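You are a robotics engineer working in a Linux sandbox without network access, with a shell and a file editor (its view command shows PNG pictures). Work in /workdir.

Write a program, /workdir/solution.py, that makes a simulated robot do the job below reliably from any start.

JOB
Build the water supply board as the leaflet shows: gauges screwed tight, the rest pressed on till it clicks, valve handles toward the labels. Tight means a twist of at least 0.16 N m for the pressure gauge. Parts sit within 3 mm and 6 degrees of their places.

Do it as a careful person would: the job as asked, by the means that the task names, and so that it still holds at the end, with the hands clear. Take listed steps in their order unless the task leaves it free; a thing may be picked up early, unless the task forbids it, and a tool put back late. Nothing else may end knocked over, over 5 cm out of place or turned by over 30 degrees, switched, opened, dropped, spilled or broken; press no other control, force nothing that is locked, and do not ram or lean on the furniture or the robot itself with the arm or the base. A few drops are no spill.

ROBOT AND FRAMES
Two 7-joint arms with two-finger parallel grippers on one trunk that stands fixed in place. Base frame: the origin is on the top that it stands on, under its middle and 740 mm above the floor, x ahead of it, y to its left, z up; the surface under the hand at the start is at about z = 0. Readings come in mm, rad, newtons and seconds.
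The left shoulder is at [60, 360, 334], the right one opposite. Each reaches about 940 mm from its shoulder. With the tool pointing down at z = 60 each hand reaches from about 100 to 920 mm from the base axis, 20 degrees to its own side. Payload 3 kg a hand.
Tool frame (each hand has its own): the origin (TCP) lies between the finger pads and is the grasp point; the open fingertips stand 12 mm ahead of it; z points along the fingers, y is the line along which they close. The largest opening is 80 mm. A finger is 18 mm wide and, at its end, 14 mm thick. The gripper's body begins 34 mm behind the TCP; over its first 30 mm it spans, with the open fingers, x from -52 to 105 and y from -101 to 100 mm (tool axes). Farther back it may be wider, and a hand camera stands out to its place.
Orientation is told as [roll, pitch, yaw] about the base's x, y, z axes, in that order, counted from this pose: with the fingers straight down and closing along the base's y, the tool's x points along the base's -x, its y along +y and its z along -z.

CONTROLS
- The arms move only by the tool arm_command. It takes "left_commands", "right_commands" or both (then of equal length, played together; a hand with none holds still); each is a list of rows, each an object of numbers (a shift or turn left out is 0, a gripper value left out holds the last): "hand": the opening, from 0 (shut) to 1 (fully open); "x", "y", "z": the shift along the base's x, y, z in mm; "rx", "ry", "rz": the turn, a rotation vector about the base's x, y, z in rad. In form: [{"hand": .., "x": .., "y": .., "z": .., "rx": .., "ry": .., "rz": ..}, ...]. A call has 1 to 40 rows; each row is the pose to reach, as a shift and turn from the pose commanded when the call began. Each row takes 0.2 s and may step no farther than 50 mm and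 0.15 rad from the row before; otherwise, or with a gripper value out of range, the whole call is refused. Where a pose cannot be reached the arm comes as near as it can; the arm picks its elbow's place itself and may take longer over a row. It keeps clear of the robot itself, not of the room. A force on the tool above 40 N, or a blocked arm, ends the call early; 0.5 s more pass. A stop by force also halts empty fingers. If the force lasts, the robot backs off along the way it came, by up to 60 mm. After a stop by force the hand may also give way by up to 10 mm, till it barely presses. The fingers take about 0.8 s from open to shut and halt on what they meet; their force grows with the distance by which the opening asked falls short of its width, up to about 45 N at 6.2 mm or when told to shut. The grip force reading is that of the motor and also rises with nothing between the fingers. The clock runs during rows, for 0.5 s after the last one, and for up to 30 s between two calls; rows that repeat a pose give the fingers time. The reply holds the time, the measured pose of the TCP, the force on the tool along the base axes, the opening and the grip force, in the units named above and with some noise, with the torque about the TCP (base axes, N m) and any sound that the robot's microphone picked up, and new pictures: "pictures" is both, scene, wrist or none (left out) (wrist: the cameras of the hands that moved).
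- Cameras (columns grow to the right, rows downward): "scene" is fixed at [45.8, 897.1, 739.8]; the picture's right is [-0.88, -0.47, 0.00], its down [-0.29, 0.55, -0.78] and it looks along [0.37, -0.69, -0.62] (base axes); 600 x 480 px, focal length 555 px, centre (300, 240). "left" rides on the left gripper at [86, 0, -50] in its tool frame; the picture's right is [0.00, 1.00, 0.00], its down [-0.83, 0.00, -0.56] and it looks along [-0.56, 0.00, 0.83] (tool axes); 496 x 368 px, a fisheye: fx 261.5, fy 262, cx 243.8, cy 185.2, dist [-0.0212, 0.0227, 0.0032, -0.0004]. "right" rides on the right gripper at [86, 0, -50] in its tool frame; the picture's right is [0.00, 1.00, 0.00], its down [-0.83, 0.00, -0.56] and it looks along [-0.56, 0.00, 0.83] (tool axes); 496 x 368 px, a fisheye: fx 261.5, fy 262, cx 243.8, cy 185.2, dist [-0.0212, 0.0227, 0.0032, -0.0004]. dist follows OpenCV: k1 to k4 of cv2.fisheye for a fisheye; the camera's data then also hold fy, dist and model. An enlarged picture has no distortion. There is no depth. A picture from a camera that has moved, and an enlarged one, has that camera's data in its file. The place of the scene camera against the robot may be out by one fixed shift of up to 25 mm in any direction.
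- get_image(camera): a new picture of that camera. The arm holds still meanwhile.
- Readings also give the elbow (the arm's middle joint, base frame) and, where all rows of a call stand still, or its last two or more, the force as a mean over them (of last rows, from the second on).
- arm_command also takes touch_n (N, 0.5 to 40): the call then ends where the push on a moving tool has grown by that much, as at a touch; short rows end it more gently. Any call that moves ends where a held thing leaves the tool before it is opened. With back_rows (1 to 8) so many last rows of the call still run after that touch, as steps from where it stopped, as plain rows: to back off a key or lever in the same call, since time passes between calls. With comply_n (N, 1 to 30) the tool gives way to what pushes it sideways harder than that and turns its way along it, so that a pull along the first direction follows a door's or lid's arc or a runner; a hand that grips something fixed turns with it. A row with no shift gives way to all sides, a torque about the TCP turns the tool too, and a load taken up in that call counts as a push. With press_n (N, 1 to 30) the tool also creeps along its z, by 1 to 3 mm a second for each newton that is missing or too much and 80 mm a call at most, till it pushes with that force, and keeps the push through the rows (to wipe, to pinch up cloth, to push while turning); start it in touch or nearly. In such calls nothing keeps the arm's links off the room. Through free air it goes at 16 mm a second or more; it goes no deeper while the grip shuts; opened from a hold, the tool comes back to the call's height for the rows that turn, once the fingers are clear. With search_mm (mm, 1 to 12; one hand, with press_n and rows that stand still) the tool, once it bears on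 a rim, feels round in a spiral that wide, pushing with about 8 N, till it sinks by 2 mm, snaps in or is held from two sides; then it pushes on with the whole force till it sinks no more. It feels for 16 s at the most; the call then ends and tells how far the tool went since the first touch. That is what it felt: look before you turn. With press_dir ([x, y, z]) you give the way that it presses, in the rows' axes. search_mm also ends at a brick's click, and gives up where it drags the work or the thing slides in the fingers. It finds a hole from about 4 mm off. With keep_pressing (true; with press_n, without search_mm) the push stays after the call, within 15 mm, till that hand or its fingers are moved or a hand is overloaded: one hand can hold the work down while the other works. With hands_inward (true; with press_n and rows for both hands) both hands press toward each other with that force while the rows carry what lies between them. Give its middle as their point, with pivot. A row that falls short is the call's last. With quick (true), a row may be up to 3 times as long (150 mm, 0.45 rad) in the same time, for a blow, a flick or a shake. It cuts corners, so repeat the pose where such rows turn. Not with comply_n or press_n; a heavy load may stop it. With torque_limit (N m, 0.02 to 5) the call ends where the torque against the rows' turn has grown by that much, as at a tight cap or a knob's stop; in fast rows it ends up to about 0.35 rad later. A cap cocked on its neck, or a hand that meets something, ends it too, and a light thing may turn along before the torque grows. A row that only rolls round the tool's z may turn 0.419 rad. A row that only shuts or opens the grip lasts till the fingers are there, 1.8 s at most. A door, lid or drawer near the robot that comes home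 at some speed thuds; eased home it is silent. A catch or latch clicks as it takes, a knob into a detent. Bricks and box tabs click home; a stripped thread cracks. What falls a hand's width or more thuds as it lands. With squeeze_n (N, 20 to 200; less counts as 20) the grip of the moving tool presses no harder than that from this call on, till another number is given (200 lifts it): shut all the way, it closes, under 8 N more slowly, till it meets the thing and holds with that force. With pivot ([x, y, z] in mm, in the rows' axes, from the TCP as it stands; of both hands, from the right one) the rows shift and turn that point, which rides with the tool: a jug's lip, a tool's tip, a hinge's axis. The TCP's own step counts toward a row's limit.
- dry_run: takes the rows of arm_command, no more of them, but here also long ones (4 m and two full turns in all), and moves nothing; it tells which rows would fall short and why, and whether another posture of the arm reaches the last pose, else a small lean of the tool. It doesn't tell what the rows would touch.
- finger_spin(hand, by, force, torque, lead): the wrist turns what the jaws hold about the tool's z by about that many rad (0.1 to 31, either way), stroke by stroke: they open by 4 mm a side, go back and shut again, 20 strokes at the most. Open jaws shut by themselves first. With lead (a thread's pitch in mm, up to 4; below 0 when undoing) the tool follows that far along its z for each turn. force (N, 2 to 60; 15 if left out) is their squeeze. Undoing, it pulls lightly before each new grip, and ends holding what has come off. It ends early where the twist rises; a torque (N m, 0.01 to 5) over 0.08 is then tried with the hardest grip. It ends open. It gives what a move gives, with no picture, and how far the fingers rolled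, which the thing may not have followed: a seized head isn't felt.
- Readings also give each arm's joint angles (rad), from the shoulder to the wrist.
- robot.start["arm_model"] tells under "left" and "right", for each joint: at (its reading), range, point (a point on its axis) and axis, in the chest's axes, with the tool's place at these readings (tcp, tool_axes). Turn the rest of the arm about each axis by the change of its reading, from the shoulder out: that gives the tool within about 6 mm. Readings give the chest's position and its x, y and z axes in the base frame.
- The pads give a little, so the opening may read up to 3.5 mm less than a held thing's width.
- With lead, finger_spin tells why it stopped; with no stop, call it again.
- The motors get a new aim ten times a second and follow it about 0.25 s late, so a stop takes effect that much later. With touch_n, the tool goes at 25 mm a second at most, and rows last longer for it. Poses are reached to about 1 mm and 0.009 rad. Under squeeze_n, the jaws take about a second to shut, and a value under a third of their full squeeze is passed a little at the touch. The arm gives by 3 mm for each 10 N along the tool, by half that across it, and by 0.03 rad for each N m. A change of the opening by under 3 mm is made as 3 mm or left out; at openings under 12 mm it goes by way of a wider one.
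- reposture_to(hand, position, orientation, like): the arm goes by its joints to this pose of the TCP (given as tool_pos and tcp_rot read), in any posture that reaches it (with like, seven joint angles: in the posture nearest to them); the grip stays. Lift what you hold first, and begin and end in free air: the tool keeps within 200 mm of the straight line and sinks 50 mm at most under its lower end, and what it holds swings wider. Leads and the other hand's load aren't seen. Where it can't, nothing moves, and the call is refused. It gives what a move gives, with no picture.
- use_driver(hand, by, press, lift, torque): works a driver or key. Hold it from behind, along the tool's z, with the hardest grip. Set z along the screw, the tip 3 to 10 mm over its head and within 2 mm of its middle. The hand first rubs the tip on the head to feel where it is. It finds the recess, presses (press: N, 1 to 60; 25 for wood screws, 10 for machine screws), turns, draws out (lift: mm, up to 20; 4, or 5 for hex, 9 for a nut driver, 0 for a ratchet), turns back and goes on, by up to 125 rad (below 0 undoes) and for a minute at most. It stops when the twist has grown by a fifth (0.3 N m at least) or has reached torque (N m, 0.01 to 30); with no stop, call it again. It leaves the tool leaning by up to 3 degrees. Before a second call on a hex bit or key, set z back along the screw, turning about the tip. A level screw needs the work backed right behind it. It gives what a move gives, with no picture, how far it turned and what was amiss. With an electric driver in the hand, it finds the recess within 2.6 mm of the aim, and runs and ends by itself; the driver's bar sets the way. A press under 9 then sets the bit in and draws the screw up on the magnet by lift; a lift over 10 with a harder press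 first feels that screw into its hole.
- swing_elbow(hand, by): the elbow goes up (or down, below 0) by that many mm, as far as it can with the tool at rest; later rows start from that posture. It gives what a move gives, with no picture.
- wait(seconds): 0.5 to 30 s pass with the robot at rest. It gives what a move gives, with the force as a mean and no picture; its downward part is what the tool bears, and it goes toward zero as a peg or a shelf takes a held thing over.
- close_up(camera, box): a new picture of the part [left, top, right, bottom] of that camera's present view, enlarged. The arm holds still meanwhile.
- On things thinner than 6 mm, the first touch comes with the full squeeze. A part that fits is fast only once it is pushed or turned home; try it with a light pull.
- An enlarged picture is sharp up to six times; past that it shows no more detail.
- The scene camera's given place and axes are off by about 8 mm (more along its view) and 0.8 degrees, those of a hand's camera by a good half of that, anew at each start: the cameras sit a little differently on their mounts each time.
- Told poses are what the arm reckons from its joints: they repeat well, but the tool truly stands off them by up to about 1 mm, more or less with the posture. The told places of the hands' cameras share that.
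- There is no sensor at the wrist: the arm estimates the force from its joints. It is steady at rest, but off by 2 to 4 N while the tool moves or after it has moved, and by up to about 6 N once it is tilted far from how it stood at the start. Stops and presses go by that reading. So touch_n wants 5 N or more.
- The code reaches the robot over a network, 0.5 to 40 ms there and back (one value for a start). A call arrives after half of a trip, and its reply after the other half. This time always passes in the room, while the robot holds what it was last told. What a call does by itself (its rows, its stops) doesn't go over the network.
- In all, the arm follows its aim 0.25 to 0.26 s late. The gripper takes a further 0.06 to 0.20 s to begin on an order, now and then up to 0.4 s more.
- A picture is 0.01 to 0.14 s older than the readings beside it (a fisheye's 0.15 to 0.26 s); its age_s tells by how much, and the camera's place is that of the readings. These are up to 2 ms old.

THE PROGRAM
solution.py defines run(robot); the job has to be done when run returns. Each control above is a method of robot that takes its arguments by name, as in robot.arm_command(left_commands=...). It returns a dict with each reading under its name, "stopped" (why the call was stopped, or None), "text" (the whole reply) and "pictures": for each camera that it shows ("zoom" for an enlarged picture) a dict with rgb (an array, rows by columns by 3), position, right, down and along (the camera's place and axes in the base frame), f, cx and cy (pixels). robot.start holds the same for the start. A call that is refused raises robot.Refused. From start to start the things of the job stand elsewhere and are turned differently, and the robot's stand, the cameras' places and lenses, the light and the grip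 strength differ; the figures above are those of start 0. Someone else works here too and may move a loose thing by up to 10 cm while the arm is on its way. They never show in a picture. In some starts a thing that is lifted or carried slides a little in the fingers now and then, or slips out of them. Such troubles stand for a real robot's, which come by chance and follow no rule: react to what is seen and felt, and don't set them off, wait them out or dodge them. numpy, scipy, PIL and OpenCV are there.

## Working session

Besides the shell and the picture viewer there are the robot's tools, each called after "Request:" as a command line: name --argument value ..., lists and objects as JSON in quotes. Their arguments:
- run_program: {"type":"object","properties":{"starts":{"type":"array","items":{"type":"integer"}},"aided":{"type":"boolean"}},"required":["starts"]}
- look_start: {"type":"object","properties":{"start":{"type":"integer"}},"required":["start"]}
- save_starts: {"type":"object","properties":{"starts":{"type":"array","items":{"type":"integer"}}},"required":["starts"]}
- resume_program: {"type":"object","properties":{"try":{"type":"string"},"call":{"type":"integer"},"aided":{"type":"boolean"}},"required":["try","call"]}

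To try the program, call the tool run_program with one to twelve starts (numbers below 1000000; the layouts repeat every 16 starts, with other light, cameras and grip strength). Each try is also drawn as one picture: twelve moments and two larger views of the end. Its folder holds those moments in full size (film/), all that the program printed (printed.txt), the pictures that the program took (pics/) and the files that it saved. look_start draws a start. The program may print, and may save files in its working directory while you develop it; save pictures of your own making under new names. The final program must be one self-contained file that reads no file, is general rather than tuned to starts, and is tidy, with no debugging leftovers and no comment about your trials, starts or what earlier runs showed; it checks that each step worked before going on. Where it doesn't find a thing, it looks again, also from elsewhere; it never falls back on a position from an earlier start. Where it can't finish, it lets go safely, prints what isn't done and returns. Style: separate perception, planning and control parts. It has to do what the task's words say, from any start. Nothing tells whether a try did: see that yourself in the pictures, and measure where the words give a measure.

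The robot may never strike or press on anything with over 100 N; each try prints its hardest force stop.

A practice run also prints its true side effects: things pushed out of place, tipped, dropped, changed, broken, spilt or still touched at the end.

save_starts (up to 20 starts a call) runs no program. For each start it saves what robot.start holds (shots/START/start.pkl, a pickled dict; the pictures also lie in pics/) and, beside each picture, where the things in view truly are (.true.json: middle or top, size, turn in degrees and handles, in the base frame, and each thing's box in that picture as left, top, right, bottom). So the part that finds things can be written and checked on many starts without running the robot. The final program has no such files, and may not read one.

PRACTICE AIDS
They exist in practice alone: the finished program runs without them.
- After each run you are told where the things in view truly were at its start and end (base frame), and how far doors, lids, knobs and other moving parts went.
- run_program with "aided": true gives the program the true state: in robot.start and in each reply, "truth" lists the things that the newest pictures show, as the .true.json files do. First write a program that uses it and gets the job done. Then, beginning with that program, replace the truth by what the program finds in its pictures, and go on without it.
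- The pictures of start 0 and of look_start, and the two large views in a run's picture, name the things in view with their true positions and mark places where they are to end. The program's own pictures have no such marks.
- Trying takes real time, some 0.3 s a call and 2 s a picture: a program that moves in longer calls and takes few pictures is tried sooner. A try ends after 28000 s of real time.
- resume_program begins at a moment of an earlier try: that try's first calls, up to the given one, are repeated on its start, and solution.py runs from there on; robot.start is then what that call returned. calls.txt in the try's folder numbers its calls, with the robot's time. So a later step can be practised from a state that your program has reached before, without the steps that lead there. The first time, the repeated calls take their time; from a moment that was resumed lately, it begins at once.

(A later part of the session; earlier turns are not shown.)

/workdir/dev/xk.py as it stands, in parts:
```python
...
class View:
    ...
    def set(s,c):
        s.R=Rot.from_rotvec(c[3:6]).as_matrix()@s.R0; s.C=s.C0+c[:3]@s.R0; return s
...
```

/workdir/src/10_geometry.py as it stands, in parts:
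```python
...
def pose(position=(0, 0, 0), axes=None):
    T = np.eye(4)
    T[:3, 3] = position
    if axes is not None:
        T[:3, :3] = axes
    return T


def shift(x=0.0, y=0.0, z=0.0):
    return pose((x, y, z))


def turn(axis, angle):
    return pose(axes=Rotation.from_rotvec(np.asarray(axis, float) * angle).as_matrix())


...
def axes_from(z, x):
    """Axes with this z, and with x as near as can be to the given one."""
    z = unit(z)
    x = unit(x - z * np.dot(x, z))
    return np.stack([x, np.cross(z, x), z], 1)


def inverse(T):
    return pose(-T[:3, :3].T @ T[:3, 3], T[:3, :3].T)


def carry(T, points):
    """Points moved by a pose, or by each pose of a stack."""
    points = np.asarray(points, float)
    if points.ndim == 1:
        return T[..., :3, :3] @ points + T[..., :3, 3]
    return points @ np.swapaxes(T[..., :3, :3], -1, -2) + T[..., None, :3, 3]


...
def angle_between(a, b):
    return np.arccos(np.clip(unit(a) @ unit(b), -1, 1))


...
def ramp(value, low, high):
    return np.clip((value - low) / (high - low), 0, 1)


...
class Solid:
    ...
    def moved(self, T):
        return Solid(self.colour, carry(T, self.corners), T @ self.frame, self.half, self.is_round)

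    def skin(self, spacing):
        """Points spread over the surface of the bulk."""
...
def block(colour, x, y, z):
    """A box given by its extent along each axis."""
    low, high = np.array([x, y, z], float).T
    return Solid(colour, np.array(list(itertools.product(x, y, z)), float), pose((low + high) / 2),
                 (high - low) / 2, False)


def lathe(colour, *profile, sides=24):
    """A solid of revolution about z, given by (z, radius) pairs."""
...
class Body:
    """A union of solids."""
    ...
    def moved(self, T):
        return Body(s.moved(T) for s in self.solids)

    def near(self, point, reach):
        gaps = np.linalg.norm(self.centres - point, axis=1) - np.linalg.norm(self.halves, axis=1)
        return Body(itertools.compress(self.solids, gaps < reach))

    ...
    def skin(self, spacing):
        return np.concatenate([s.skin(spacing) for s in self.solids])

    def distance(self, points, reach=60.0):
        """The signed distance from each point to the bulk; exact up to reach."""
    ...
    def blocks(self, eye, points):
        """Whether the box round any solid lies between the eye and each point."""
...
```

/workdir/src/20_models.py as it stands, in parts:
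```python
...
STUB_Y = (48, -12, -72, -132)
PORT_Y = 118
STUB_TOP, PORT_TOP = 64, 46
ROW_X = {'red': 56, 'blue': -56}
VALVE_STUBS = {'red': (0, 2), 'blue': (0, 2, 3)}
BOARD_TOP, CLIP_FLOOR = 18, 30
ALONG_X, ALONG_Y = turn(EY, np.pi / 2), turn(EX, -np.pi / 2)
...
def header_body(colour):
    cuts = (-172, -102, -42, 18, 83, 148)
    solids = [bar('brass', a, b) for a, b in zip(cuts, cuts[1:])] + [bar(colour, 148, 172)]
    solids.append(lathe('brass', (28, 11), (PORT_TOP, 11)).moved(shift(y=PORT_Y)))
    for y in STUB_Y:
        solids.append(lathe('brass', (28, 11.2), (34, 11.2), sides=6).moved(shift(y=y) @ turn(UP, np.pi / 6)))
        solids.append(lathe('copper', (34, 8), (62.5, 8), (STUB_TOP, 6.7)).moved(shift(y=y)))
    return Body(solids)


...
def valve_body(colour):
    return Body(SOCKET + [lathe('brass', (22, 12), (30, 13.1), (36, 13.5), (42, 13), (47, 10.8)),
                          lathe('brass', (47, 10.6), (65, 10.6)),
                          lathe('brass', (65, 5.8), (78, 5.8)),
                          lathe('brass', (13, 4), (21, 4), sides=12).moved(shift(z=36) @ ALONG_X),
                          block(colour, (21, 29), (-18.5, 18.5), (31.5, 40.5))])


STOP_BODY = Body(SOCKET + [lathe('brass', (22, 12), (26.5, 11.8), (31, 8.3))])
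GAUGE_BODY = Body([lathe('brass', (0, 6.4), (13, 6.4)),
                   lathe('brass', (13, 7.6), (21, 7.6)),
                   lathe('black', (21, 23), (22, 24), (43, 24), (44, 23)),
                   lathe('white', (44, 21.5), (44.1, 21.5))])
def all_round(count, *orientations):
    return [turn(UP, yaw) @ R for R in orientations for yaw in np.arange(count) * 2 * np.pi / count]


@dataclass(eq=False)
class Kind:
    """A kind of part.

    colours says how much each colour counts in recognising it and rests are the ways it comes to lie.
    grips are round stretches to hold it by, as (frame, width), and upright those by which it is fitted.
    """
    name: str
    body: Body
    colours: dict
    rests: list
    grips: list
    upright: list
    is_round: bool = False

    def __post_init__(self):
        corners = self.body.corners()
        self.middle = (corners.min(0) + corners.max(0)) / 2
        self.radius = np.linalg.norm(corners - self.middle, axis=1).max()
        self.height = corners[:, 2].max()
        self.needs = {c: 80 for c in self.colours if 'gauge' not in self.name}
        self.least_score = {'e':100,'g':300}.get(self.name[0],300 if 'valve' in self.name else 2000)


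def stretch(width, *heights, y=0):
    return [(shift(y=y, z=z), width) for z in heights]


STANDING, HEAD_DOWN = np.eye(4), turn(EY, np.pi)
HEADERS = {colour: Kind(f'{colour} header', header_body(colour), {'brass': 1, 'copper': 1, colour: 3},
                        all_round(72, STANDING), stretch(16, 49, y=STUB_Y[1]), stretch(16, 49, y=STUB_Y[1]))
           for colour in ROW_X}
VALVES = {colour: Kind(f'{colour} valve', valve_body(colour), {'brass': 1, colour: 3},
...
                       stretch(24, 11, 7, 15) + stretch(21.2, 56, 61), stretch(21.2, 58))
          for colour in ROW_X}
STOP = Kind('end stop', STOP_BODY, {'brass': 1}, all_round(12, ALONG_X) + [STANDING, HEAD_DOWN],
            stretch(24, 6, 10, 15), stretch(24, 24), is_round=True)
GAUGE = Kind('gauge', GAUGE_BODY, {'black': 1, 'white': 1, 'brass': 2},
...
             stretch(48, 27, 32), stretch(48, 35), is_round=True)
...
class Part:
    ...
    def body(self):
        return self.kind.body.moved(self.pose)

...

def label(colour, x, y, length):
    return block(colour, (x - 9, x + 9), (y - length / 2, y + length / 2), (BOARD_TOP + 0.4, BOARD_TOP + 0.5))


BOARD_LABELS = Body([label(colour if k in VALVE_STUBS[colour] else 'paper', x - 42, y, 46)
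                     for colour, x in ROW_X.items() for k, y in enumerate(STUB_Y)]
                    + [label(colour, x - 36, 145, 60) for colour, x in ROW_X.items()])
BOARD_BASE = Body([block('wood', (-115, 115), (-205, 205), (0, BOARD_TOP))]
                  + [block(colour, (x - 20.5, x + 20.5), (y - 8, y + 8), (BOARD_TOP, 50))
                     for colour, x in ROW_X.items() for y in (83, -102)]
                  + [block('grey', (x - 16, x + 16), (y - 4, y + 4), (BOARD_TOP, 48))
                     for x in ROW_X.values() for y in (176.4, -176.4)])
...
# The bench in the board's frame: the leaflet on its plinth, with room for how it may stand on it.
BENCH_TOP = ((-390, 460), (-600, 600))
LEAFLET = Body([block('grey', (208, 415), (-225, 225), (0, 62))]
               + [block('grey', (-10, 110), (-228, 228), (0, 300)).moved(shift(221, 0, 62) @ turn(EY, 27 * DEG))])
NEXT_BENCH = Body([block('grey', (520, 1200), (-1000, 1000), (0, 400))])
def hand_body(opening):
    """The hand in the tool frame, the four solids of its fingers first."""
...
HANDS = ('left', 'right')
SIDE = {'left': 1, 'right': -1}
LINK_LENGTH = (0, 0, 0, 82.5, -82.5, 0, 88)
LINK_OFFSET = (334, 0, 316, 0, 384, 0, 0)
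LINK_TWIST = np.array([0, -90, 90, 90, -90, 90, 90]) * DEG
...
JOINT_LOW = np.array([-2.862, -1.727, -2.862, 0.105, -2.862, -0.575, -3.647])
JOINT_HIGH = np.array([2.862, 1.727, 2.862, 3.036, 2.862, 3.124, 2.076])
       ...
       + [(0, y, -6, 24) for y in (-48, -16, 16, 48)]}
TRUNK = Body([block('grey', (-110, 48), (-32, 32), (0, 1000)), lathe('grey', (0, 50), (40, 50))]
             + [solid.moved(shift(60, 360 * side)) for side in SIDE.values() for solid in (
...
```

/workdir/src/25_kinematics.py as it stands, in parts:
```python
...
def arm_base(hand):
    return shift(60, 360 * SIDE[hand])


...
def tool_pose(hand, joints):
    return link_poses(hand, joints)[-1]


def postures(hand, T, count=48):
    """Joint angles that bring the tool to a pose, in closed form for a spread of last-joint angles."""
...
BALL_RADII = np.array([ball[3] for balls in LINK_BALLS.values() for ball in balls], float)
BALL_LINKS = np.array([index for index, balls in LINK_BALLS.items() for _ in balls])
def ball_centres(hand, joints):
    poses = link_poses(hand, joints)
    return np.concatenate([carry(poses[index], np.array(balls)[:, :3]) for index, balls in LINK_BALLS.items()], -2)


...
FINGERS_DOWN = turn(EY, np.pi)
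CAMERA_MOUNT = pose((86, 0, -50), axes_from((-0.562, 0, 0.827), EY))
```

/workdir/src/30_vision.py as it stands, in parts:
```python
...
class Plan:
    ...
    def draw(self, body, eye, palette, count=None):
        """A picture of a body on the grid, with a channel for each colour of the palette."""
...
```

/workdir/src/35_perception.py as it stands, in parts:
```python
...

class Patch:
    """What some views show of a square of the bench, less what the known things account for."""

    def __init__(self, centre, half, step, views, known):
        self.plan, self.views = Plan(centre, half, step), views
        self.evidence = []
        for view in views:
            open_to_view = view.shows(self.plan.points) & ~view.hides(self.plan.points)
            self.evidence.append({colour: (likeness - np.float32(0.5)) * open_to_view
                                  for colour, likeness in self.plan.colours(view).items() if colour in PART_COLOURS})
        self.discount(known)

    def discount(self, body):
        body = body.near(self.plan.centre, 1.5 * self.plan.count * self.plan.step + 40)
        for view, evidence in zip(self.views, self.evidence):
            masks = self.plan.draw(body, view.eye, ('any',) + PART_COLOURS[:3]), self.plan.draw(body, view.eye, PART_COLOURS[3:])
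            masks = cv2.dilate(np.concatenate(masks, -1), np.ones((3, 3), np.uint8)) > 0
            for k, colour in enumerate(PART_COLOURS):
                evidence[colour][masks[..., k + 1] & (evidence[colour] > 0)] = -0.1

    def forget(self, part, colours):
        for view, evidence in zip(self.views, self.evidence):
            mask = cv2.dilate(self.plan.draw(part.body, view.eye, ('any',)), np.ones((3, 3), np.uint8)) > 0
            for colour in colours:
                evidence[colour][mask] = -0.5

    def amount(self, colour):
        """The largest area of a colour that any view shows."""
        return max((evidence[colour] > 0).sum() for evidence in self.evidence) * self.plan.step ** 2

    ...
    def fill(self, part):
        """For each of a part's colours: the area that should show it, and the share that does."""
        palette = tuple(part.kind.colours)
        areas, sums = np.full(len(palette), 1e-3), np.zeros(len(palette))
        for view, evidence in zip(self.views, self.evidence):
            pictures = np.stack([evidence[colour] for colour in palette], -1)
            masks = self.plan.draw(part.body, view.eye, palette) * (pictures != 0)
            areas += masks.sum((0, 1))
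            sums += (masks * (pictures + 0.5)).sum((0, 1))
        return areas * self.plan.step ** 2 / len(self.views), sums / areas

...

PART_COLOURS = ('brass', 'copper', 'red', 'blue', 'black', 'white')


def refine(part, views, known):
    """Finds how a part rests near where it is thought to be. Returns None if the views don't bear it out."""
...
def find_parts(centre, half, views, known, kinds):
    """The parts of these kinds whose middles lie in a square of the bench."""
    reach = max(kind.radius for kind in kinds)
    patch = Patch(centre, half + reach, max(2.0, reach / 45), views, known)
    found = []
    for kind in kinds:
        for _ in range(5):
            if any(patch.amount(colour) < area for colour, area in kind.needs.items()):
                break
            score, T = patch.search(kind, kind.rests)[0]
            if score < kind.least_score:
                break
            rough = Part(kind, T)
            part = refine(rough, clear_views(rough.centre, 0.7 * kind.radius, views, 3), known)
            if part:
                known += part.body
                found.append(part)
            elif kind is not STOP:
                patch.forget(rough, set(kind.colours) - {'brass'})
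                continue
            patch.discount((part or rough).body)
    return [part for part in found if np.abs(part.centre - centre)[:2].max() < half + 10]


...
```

```bash
cd /workdir; python - <<'E'
s=open('src/20_models.py').read()
a=s.index('@dataclass(eq=False)\nclass Kind'); b=s.index('@dataclass(eq=False)\nclass Part')
s=s[:a]+'''@dataclass(eq=False)
class Kind:
    """A kind of part.

    colours says how much each colour counts in recognising it, area how much brass it shows at the least,
    and rests are the ways it comes to lie. The ways to hold it are (point, width): upright is that from above
    by which it is fitted, grips close across its axis and pinches along it.
    """
    name: str
    body: Body
    colours: dict
    area: float
    rests: list
    upright: tuple
    grips: list
    pinches: list
    is_round: bool = False

    def __post_init__(self):
        corners = self.body.corners()
        self.middle = (corners.min(0) + corners.max(0)) / 2
        self.radius = np.linalg.norm(corners - self.middle, axis=1).max()
        self.height = corners[:, 2].max()


def stretch(width, *heights):
    return [((0, 0, z), width) for z in heights]


STANDING, HEAD_DOWN = np.eye(4), turn(EY, np.pi)
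HEADERS = {colour: Kind(f'{colour} header', header_body(colour), {'brass': 1, colour: 2}, 3000,
                        all_round(72, STANDING), ((0, STUB_Y[1], 49), 16), [], [])
           for colour in ROW_X}
VALVES = {colour: Kind(f'{colour} valve', valve_body(colour), {'brass': 1, colour: 3}, 600,
                       all_round(24, *[turn(EY, 94 * DEG) @ turn(UP, side * 104 * DEG) for side in (1, -1)]),
                       ((0, 0, 58), 21.2), stretch(24, 14, 10, 6) + stretch(21.2, 56, 61) + stretch(11.6, 76),
                       [((26, y, 36), 9) for y in (-10, 10)])
          for colour in ROW_X}
STOP = Kind('end stop', STOP_BODY, {'brass': 1}, 250, all_round(12, ALONG_X) + [STANDING, HEAD_DOWN],
            ((0, 0, 24), 24), stretch(24, 7, 11, 15), stretch(31, 15.5), is_round=True)
GAUGE = Kind('gauge', GAUGE_BODY, {'black': 1, 'white': 1, 'brass': 2}, 0,
             all_round(12, ALONG_X, turn(EY, 40 * DEG)) + [STANDING, HEAD_DOWN],
             ((0, 0, 35), 48), stretch(48, 27, 23, 32), stretch(44, 22), is_round=True)
FITTINGS = (*VALVES.values(), GAUGE, STOP)


'''+s[b:]
s=s.replace('''    solids.append(lathe('brass', (28, 11), (PORT_TOP, 11)).moved(shift(y=PORT_Y)))
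''','''    solids += [block(colour, (-4, 4), (y - 10, y + 10), (28, 28.2)) for y in (83, 18, -42, -102)]
    solids.append(lathe('brass', (28, 11), (PORT_TOP, 11)).moved(shift(y=PORT_Y)))
''')
s=s.replace('''def label(colour''','''@dataclass(eq=False)
class Place:
    """Where a part belongs: its row, and its pose and the top of what it goes on, in that row's header."""
    name: str
    kind: Kind
    row: str
    seat: np.ndarray
    rim: float


def stub_place(kind, row, k):
    return Place(f'{kind.name} on stub {k + 1} of the {row} header', kind, row,
                 shift(0, STUB_Y[k], 42.5) @ turn(UP, np.pi), STUB_TOP)


# The leaflet's steps, in its order.
STEPS = ([Place(f'{row} header', HEADERS[row], row, np.eye(4), 20) for row in ROW_X],
         [stub_place(STOP, row, k) for row in ROW_X for k in range(4) if k not in VALVE_STUBS[row]]
         + [Place(f'gauge on the {row} header', GAUGE, row, shift(0, PORT_Y, 37), PORT_TOP) for row in ROW_X],
         [stub_place(VALVES[row], row, k) for row in ROW_X for k in VALVE_STUBS[row]])


def label(colour''')
s=s.replace("BENCH_TOP = ((-390, 460), (-600, 600))","BENCH_LOW, BENCH_HIGH = np.array([-390, -620]), np.array([460, 620])\nBENCH_TOP = Body([block('', (-390, 460), (-620, 620), (-40, 0))])")
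a=s.index("TRUNK = Body(")
s=s[:a]+'''MAST = Body([block('grey', (-110, 48), (-32, 32), (0, 1000)), lathe('grey', (0, 50), (40, 50))])
ARM_FOOT = Body([lathe('grey', (0, 74), (70, 74)), lathe('grey', (70, 64), (280, 64)),
                 lathe('grey', (200, 80), (395, 80)), block('grey', (-160, 20), (-95, 95), (0, 25)),
                 block('grey', (-160, 0), (-75, 75), (25, 130))])
'''
s=s.replace("SIDE = {'left': 1, 'right': -1}\n","SIDE = {'left': 1, 'right': -1}\nOTHER = {'left': 'right', 'right': 'left'}\n")
open('src/20_models.py','w').write(s)
s=open('src/25_kinematics.py').read()
s+='''FEET = {hand: ARM_FOOT.moved(arm_base(hand)) for hand in HANDS}
TRUNK = MAST + FEET['left'] + FEET['right']
'''
open('src/25_kinematics.py','w').write(s)
s=open('src/35_perception.py').read()
s=s.replace("likeness - np.float32(0.5)) * open_to_view","likeness - np.float32(DOUBT)) * open_to_view").replace("(pictures + 0.5)","(pictures + DOUBT)").replace("evidence[colour][mask] = -0.5","evidence[colour][mask] = -DOUBT")
s=s.replace("PART_COLOURS = ('brass', 'copper', 'red', 'blue', 'black', 'white')\n\n\n","")
s=s.replace("class Patch:","PART_COLOURS = ('brass', 'red', 'blue', 'black', 'white')\nDOUBT = 0.4\n\n\nclass Patch:")
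s=s.replace('''            masks = self.plan.draw(body, view.eye, ('any',) + PART_COLOURS[:3]), self.plan.draw(body, view.eye, PART_COLOURS[3:])
            masks = cv2.dilate(np.concatenate(masks, -1), np.ones((3, 3), np.uint8)) > 0
            for k, colour in enumerate(PART_COLOURS):
                evidence[colour][masks[..., k + 1] & (evidence[colour] > 0)] = -0.1
''','''            mask = cv2.dilate(self.plan.draw(body, view.eye, ('any',)), np.ones((3, 3), np.uint8)) > 0
            for picture in evidence.values():
                picture[mask] = 0
''')
s=s.replace("body = body.near(self.plan.centre, 1.5 * self.plan.count * self.plan.step + 40)","body = Body(s for s in body.near(self.plan.centre, 1.5 * self.plan.count * self.plan.step + 40).solids\n                    if s.colour != 'wood')")
s=s.replace('''            if any(patch.amount(colour) < area for colour, area in kind.needs.items()):
                break
''','''            if patch.amount('brass') < kind.area or any(patch.amount(c) < 60 for c in kind.colours if c in ROW_X):
                break
''').replace("if score < kind.least_score:","if score < 0.35 * (kind.area or 1000):").replace("max(2.0, reach / 45)","max(2.5, reach / 30)")
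open('src/35_perception.py','w').write(s)
E
cat > src/40_planning.py <<'E'


# ======================================================================================================
# Planning
# ======================================================================================================

class Bench:
    """What is known of the workplace."""

    def __init__(self, board):
        self.board = board
        self.pegboard = NOTHING
        self.loose = []
        self.fitted = {}

    def seat(self, place):
        return self.board @ shift(ROW_X[place.row], 0, CLIP_FLOOR) @ place.seat

    def furniture(self):
        return (LEAFLET + NEXT_BENCH).moved(self.board)

    def supports(self):
        return (BENCH_TOP + BOARD_BASE).moved(self.board) + self.pegboard

    def things(self, but=()):
        """All that lies on the bench."""
        parts = [part for part in [*self.fitted.values(), *self.loose] if part not in but]
        return sum((part.body for part in parts), (BOARD_BASE + BOARD_LABELS).moved(self.board) + self.pegboard)

    def obstacles(self, but=()):
        return self.things(but) + self.furniture() + BENCH_TOP.moved(self.board)

    def finished(self):
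        """The parts as they will stand on the finished board."""
        return sum((place.kind.body.moved(self.seat(place)) for step in STEPS for place in step), NOTHING)

    def grid(self, pitch, border):
        """Points spread over the bench top."""
        xs, ys = (np.linspace(low + border, high - border, int(round((high - low - 2 * border) / pitch)) + 1)
                  for low, high in zip(BENCH_LOW, BENCH_HIGH))
        return carry(self.board, np.array([(x, y, 0) for y in ys for x in xs]))


JOINT_WEIGHT = np.array([1.2, 1.2, 0.8, 0.8, 0.5, 0.5, 0.3])
HOME = np.array([0.0, -0.45, 0.0, 2.2, 0.0, 1.35, 0.0])
MARGIN = 12


def joint_distance(a, b):
    return np.linalg.norm((a - b) * JOINT_WEIGHT, axis=-1)


def strain(joints):
    """How awkward a posture is: joints near their ends, or the elbow and the forearm twisted."""
    to_end = np.minimum(joints - JOINT_LOW, JOINT_HIGH - joints)
    return (0.15 / (to_end + 0.02)).sum(-1) + 0.25 * joints[..., 2] ** 2 + 0.1 * joints[..., 4] ** 2


class Space:
    """The room of one arm while the other rests. In transit all of it stays above the floor height."""

    def __init__(self, hand, obstacles, other_joints=None, load=NOTHING, floor=68):
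        self.hand, self.floor = hand, floor
        self.tall = Body(s for s in (obstacles + MAST + FEET[OTHER[hand]]).solids if s.corners[:, 2].max() > floor)
        self.other = None if other_joints is None else ball_centres(OTHER[hand], other_joints)
        load = load.skin(25) if load.solids else np.zeros((0, 3))
        self.load = load[np.unique(np.round(load / 16), axis=0, return_index=True)[1]]
        self.radii = np.r_[BALL_RADII, np.full(len(self.load), 10.0)]
        self.links = np.r_[BALL_LINKS, np.full(len(self.load), 8)]

    def room(self, joints, with_hand=True):
        """For each posture, the least distance from the arm to anything."""
        centres = np.concatenate([ball_centres(self.hand, joints), carry(tool_pose(self.hand, joints), self.load)], 1)
        chosen = self.links < (9 if with_hand else 8)
        centres, radii, links = centres[:, chosen], self.radii[chosen], self.links[chosen]
        outer = links >= 5
        gaps = np.minimum(self.tall.distance(centres, 120), centres[..., 2] - self.floor + MARGIN)
        gaps = np.minimum(gaps, (np.minimum((950, 880, 1150) - centres, centres + (330, 880, 0))).min(-1))
        gaps[:, outer] = np.minimum(gaps[:, outer], FEET[self.hand].distance(centres[:, outer], 120))
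        balls = [(links >= 7, centres[:, links <= 3], radii[links <= 3])]
        if self.other is not None:
            balls.append((links > 2, self.other[None], BALL_RADII))
        for mine, theirs, their_radii in balls:
            apart = np.linalg.norm(centres[:, mine, None] - theirs[:, None], axis=-1) - their_radii
            gaps[:, mine] = np.minimum(gaps[:, mine], apart.min(-1))
        return (gaps - radii).min(1)

    def reach(self, path, near):
        """The best posture at the first pose from which the tool can go straight through the others.

        Returns its cost and the postures at all the poses, or None.
        """
        options = postures(self.hand, path[0])
        if len(options):
            options = options[self.room(options) > MARGIN]
        if not len(options):
            return None
        chain, cost = [options], strain(options) + joint_distance(options, near)
        for T in path[1:]:
            further = postures(self.hand, T, 144)
            if not len(further):
                return None
            steps = joint_distance(chain[-1][:, None], further)
            chain.append(further[steps.argmin(1)])
            blocked = (steps.min(1) > 0.8) | (self.room(chain[-1], with_hand=False) < MARGIN)
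            cost = cost + strain(chain[-1]) / len(path) + 100 * blocked
        best = cost.argmin()
        return (cost[best], [options[best] for options in chain]) if cost[best] < 12 else None

    def route(self, start, goal, chance, direct=True):
        """Postures to pass through, the goal last, or None."""
        ends = np.array([start, goal])
        margin = min(MARGIN, self.room(ends).min() - 2)

        def free(a, b):
            count = int(joint_distance(a, b) / 0.03) + 3
            return self.room(np.linspace(a, b, count)).min() > margin

        if direct and free(start, goal):
            return [goal]
        for scatter in (0.15, 0.35, 0.6):
            along, homeward = chance.uniform(-0.3, 1.3, (150, 1)).clip(0, 1), chance.uniform(0, 1, (150, 1))
            vias = start + along * (goal - start)
            vias += homeward * (HOME - vias) * (0.5, 1, 1, 1, 1, 1, 0) + chance.normal(0, scatter, vias.shape)
            vias = vias.clip(JOINT_LOW + 0.15, JOINT_HIGH - 0.15)
            nodes = np.concatenate([ends, vias[self.room(vias) > 3 * MARGIN][:45]])
            lengths = joint_distance(nodes[:, None], nodes) + 0.2
            lengths[0, 1] = lengths[1, 0] = 0
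            checked = set()
            for _ in range(150):
                before = dijkstra(lengths, indices=0, return_predecessors=True)[1]
                if before[1] < 0:
                    break
                way = [1]
                while way[0]:
                    way.insert(0, before[way[0]])
                for a, b in zip(way, way[1:]):
                    if (a, b) not in checked and not free(nodes[a], nodes[b]):
                        lengths[a, b] = lengths[b, a] = 0
                        break
                    checked.add((a, b))
                else:
                    return list(nodes[way[1:]])
        return None


def plan_look(space, near, points, distance, blockers, earlier=(), azimuths=range(0, 360, 30), elevations=(56, 72)):
    """A posture from which the hand's camera sees the points, from another side than the earlier eyes did."""
    target, options = points.mean(0), []
    for azimuth, elevation in itertools.product(azimuths, elevations):
        level = carry(turn(UP, azimuth * DEG), EX)
        outward = level * np.cos(elevation * DEG) + UP * np.sin(elevation * DEG)
        eye = target + distance * outward
        apart = min([angle_between(outward, other - target) for other in earlier], default=np.pi)
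        fault = 12 * blockers.blocks(eye, points).mean() + 8 * ramp(apart, 55 * DEG, 10 * DEG)
        for roll in (0, 50, -50):
            camera = pose(eye, axes_from(-outward, np.cross(level, UP))) @ turn(UP, roll * DEG)
            options.append((fault + abs(roll) / 100, camera @ inverse(CAMERA_MOUNT)))
    best = (np.inf, None)
    for fault, T in sorted(options, key=lambda option: option[0]):
        found = space.reach([T], near) if fault + 1 < best[0] else None
        if found and fault + found[0] < best[0]:
            best = (fault + found[0], found[1][0])
    return best[1]


@dataclass(eq=False)
class Grasp:
    """The tool's pose in a part's frame, and the width that the fingers find there."""
    local: np.ndarray
    width: float
    upright: bool = False
    merit: float = 0.0
    spare: float = 12.0

    @property
    def opening(self):
        return self.width + self.spare


@lru_cache(maxsize=None)
def hand_skin(opening):
    """Points on the fingers, and on the rest of the hand."""
    solids = hand_body(opening).solids
    return Body(solids[:4]).skin(6), Body(solids[4:]).skin(14)


def hand_room(poses, opening, obstacles):
    """For each tool pose, the least distance to the obstacles from the fingers and from the rest of the hand."""
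    return [obstacles.distance(carry(poses, points), 20).min(-1) for points in hand_skin(round(opening))]


def upright_grasps(kind):
    """The grasps from above by which a part can be fitted. A valve's handle stays in the camera's sight."""
    point, width = kind.upright
    yaws = range(0, 360, 15) if kind.is_round else range(-105, 106, 15) if kind in VALVES.values() else (0, 180)
    return [Grasp(pose(point) @ turn(UP, (yaw + 180) * DEG) @ FINGERS_DOWN, width, True, 10.0) for yaw in yaws]


def side_grasps(part):
    """All other grasps that come down on a part steeply enough."""
    up = part.pose[2, :3]
    top = axes_from(UP, up + 1e-3 * EX)
    angles = np.arange(0, 360, 15) * DEG
    rays = np.stack([np.cos(angles), np.sin(angles), 0 * angles], 1) @ top.T
    across = [(np.cross(UP, ray), ray * np.sin(lean) + UP * np.cos(lean)) for ray in rays for lean in angles[:13]]
    along = [(UP, ray) for ray in rays]
    grasps = []
    for holds, ways, base in ((part.kind.grips, across, 0.0), (part.kind.pinches, along, -3.0)):
        ways = [(closing, outward) for closing, outward in ways
                if outward @ up > np.cos(50 * DEG) and abs(closing @ up) < np.sin(33 * DEG)]
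        for (rank, (point, width)), (closing, outward), flip, rise in itertools.product(
                enumerate(holds), ways, (1, -1), (3.5, 7)):
            local = pose(point + rise * outward, axes_from(-outward, flip * np.cross(outward, closing)))
            merit = base - 0.25 * rank - 0.3 * rise - 3 * angle_between(outward, up) - 4 * abs(closing @ up)
            grasps.append(Grasp(local, width, merit=merit))
    return grasps


def approach(T):
    """The way down to a tool pose: from above it, by a point behind it."""
    behind = T @ shift(z=-40)
    return [shift(z=T[2, 3] + 110 - behind[2, 3]) @ behind, behind, T]


def free_grasps(part, obstacles):
    """The grasps of a resting part for which the hand has room, best first."""
    grasps = [g for g in upright_grasps(part.kind) if (part.pose @ g.local)[2, 2] < -np.cos(50 * DEG)]
    grasps += side_grasps(part)
    obstacles, found = obstacles.near(part.centre, 330), []
    for width in {grasp.width for grasp in grasps}:
        group = [grasp for grasp in grasps if grasp.width == width]
        fingers, rest = hand_room(np.array([grasp.local for grasp in group]), width + 6, part.kind.body)
        group = list(itertools.compress(group, (fingers > 1) & (rest > 3)))
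        for spare in (12, 7) if group else ():
            poses = part.pose @ np.array([grasp.local for grasp in group])
            fingers, rest = hand_room(poses, width + spare, obstacles)
            merits = 1.2 * np.minimum(fingers, 3.3) + 0.4 * np.minimum(rest, 12) + 0.25 * spare
            found += [replace(grasp, merit=grasp.merit + merit, spare=spare)
                      for grasp, merit, ok in zip(group, merits, (fingers > 0.8) & (rest > 3)) if ok]
    for grasp in sorted(found, key=lambda grasp: -grasp.merit):
        way = np.array(approach(part.pose @ grasp.local))
        if min(room.min() for room in hand_room(np.r_[way[:2], way[2:] @ shift(z=-18)], grasp.opening, obstacles)) > 1:
            yield grasp


def taking_grasps(kind, held):
    """The upright grasps by which the other hand can take over a part so held, best first."""
    grasps = upright_grasps(kind)
    poses = inverse(held.local) @ np.array([grasp.local for grasp in grasps])
    giver = hand_body(held.width) + Body(hand_body(held.opening).solids[:4])
    rooms = np.array([hand_room(shift(z=-away) @ poses @ shift(z=-back), opening, giver)
                      for opening, back, away in ((grasps[0].width, 0, 0), (grasps[0].width, 0, -20),
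                                                  (grasps[0].opening, 0, 0), (grasps[0].opening, 20, 0))])
    fingers, rest = rooms.min(0)
    merits = np.minimum(fingers, 6) + 0.3 * np.minimum(rest, 15)
    return [grasps[k] for k in np.argsort(-merits, kind='stable')
            if fingers[k] > 2 and rest[k] > 6 and merits[k] > merits.max() - 1.5]


@dataclass
class Pick:
    hand: str
    part: Part
    grasp: Grasp
    posture: np.ndarray


def plan_picks(part, obstacles, joints, to_fit, hands=HANDS):
    """Ways to pick up a part, best first; to fit it, only those that lead to an upright grasp."""
    obstacles += TRUNK
    spaces = {hand: Space(hand, obstacles - TRUNK, joints[OTHER[hand]]) for hand in hands}
    for grasp in itertools.islice(free_grasps(part, obstacles), 250):
        if to_fit and not grasp.upright and not taking_grasps(part.kind, grasp):
            continue
        reached = {hand: spaces[hand].reach(approach(part.pose @ grasp.local), HOME) for hand in hands}
        for hand in sorted(filter(reached.get, hands), key=lambda hand: reached[hand][0]):
            yield Pick(hand, part, grasp, reached[hand][1][0])
E
echo
```

```text
(no output)
```

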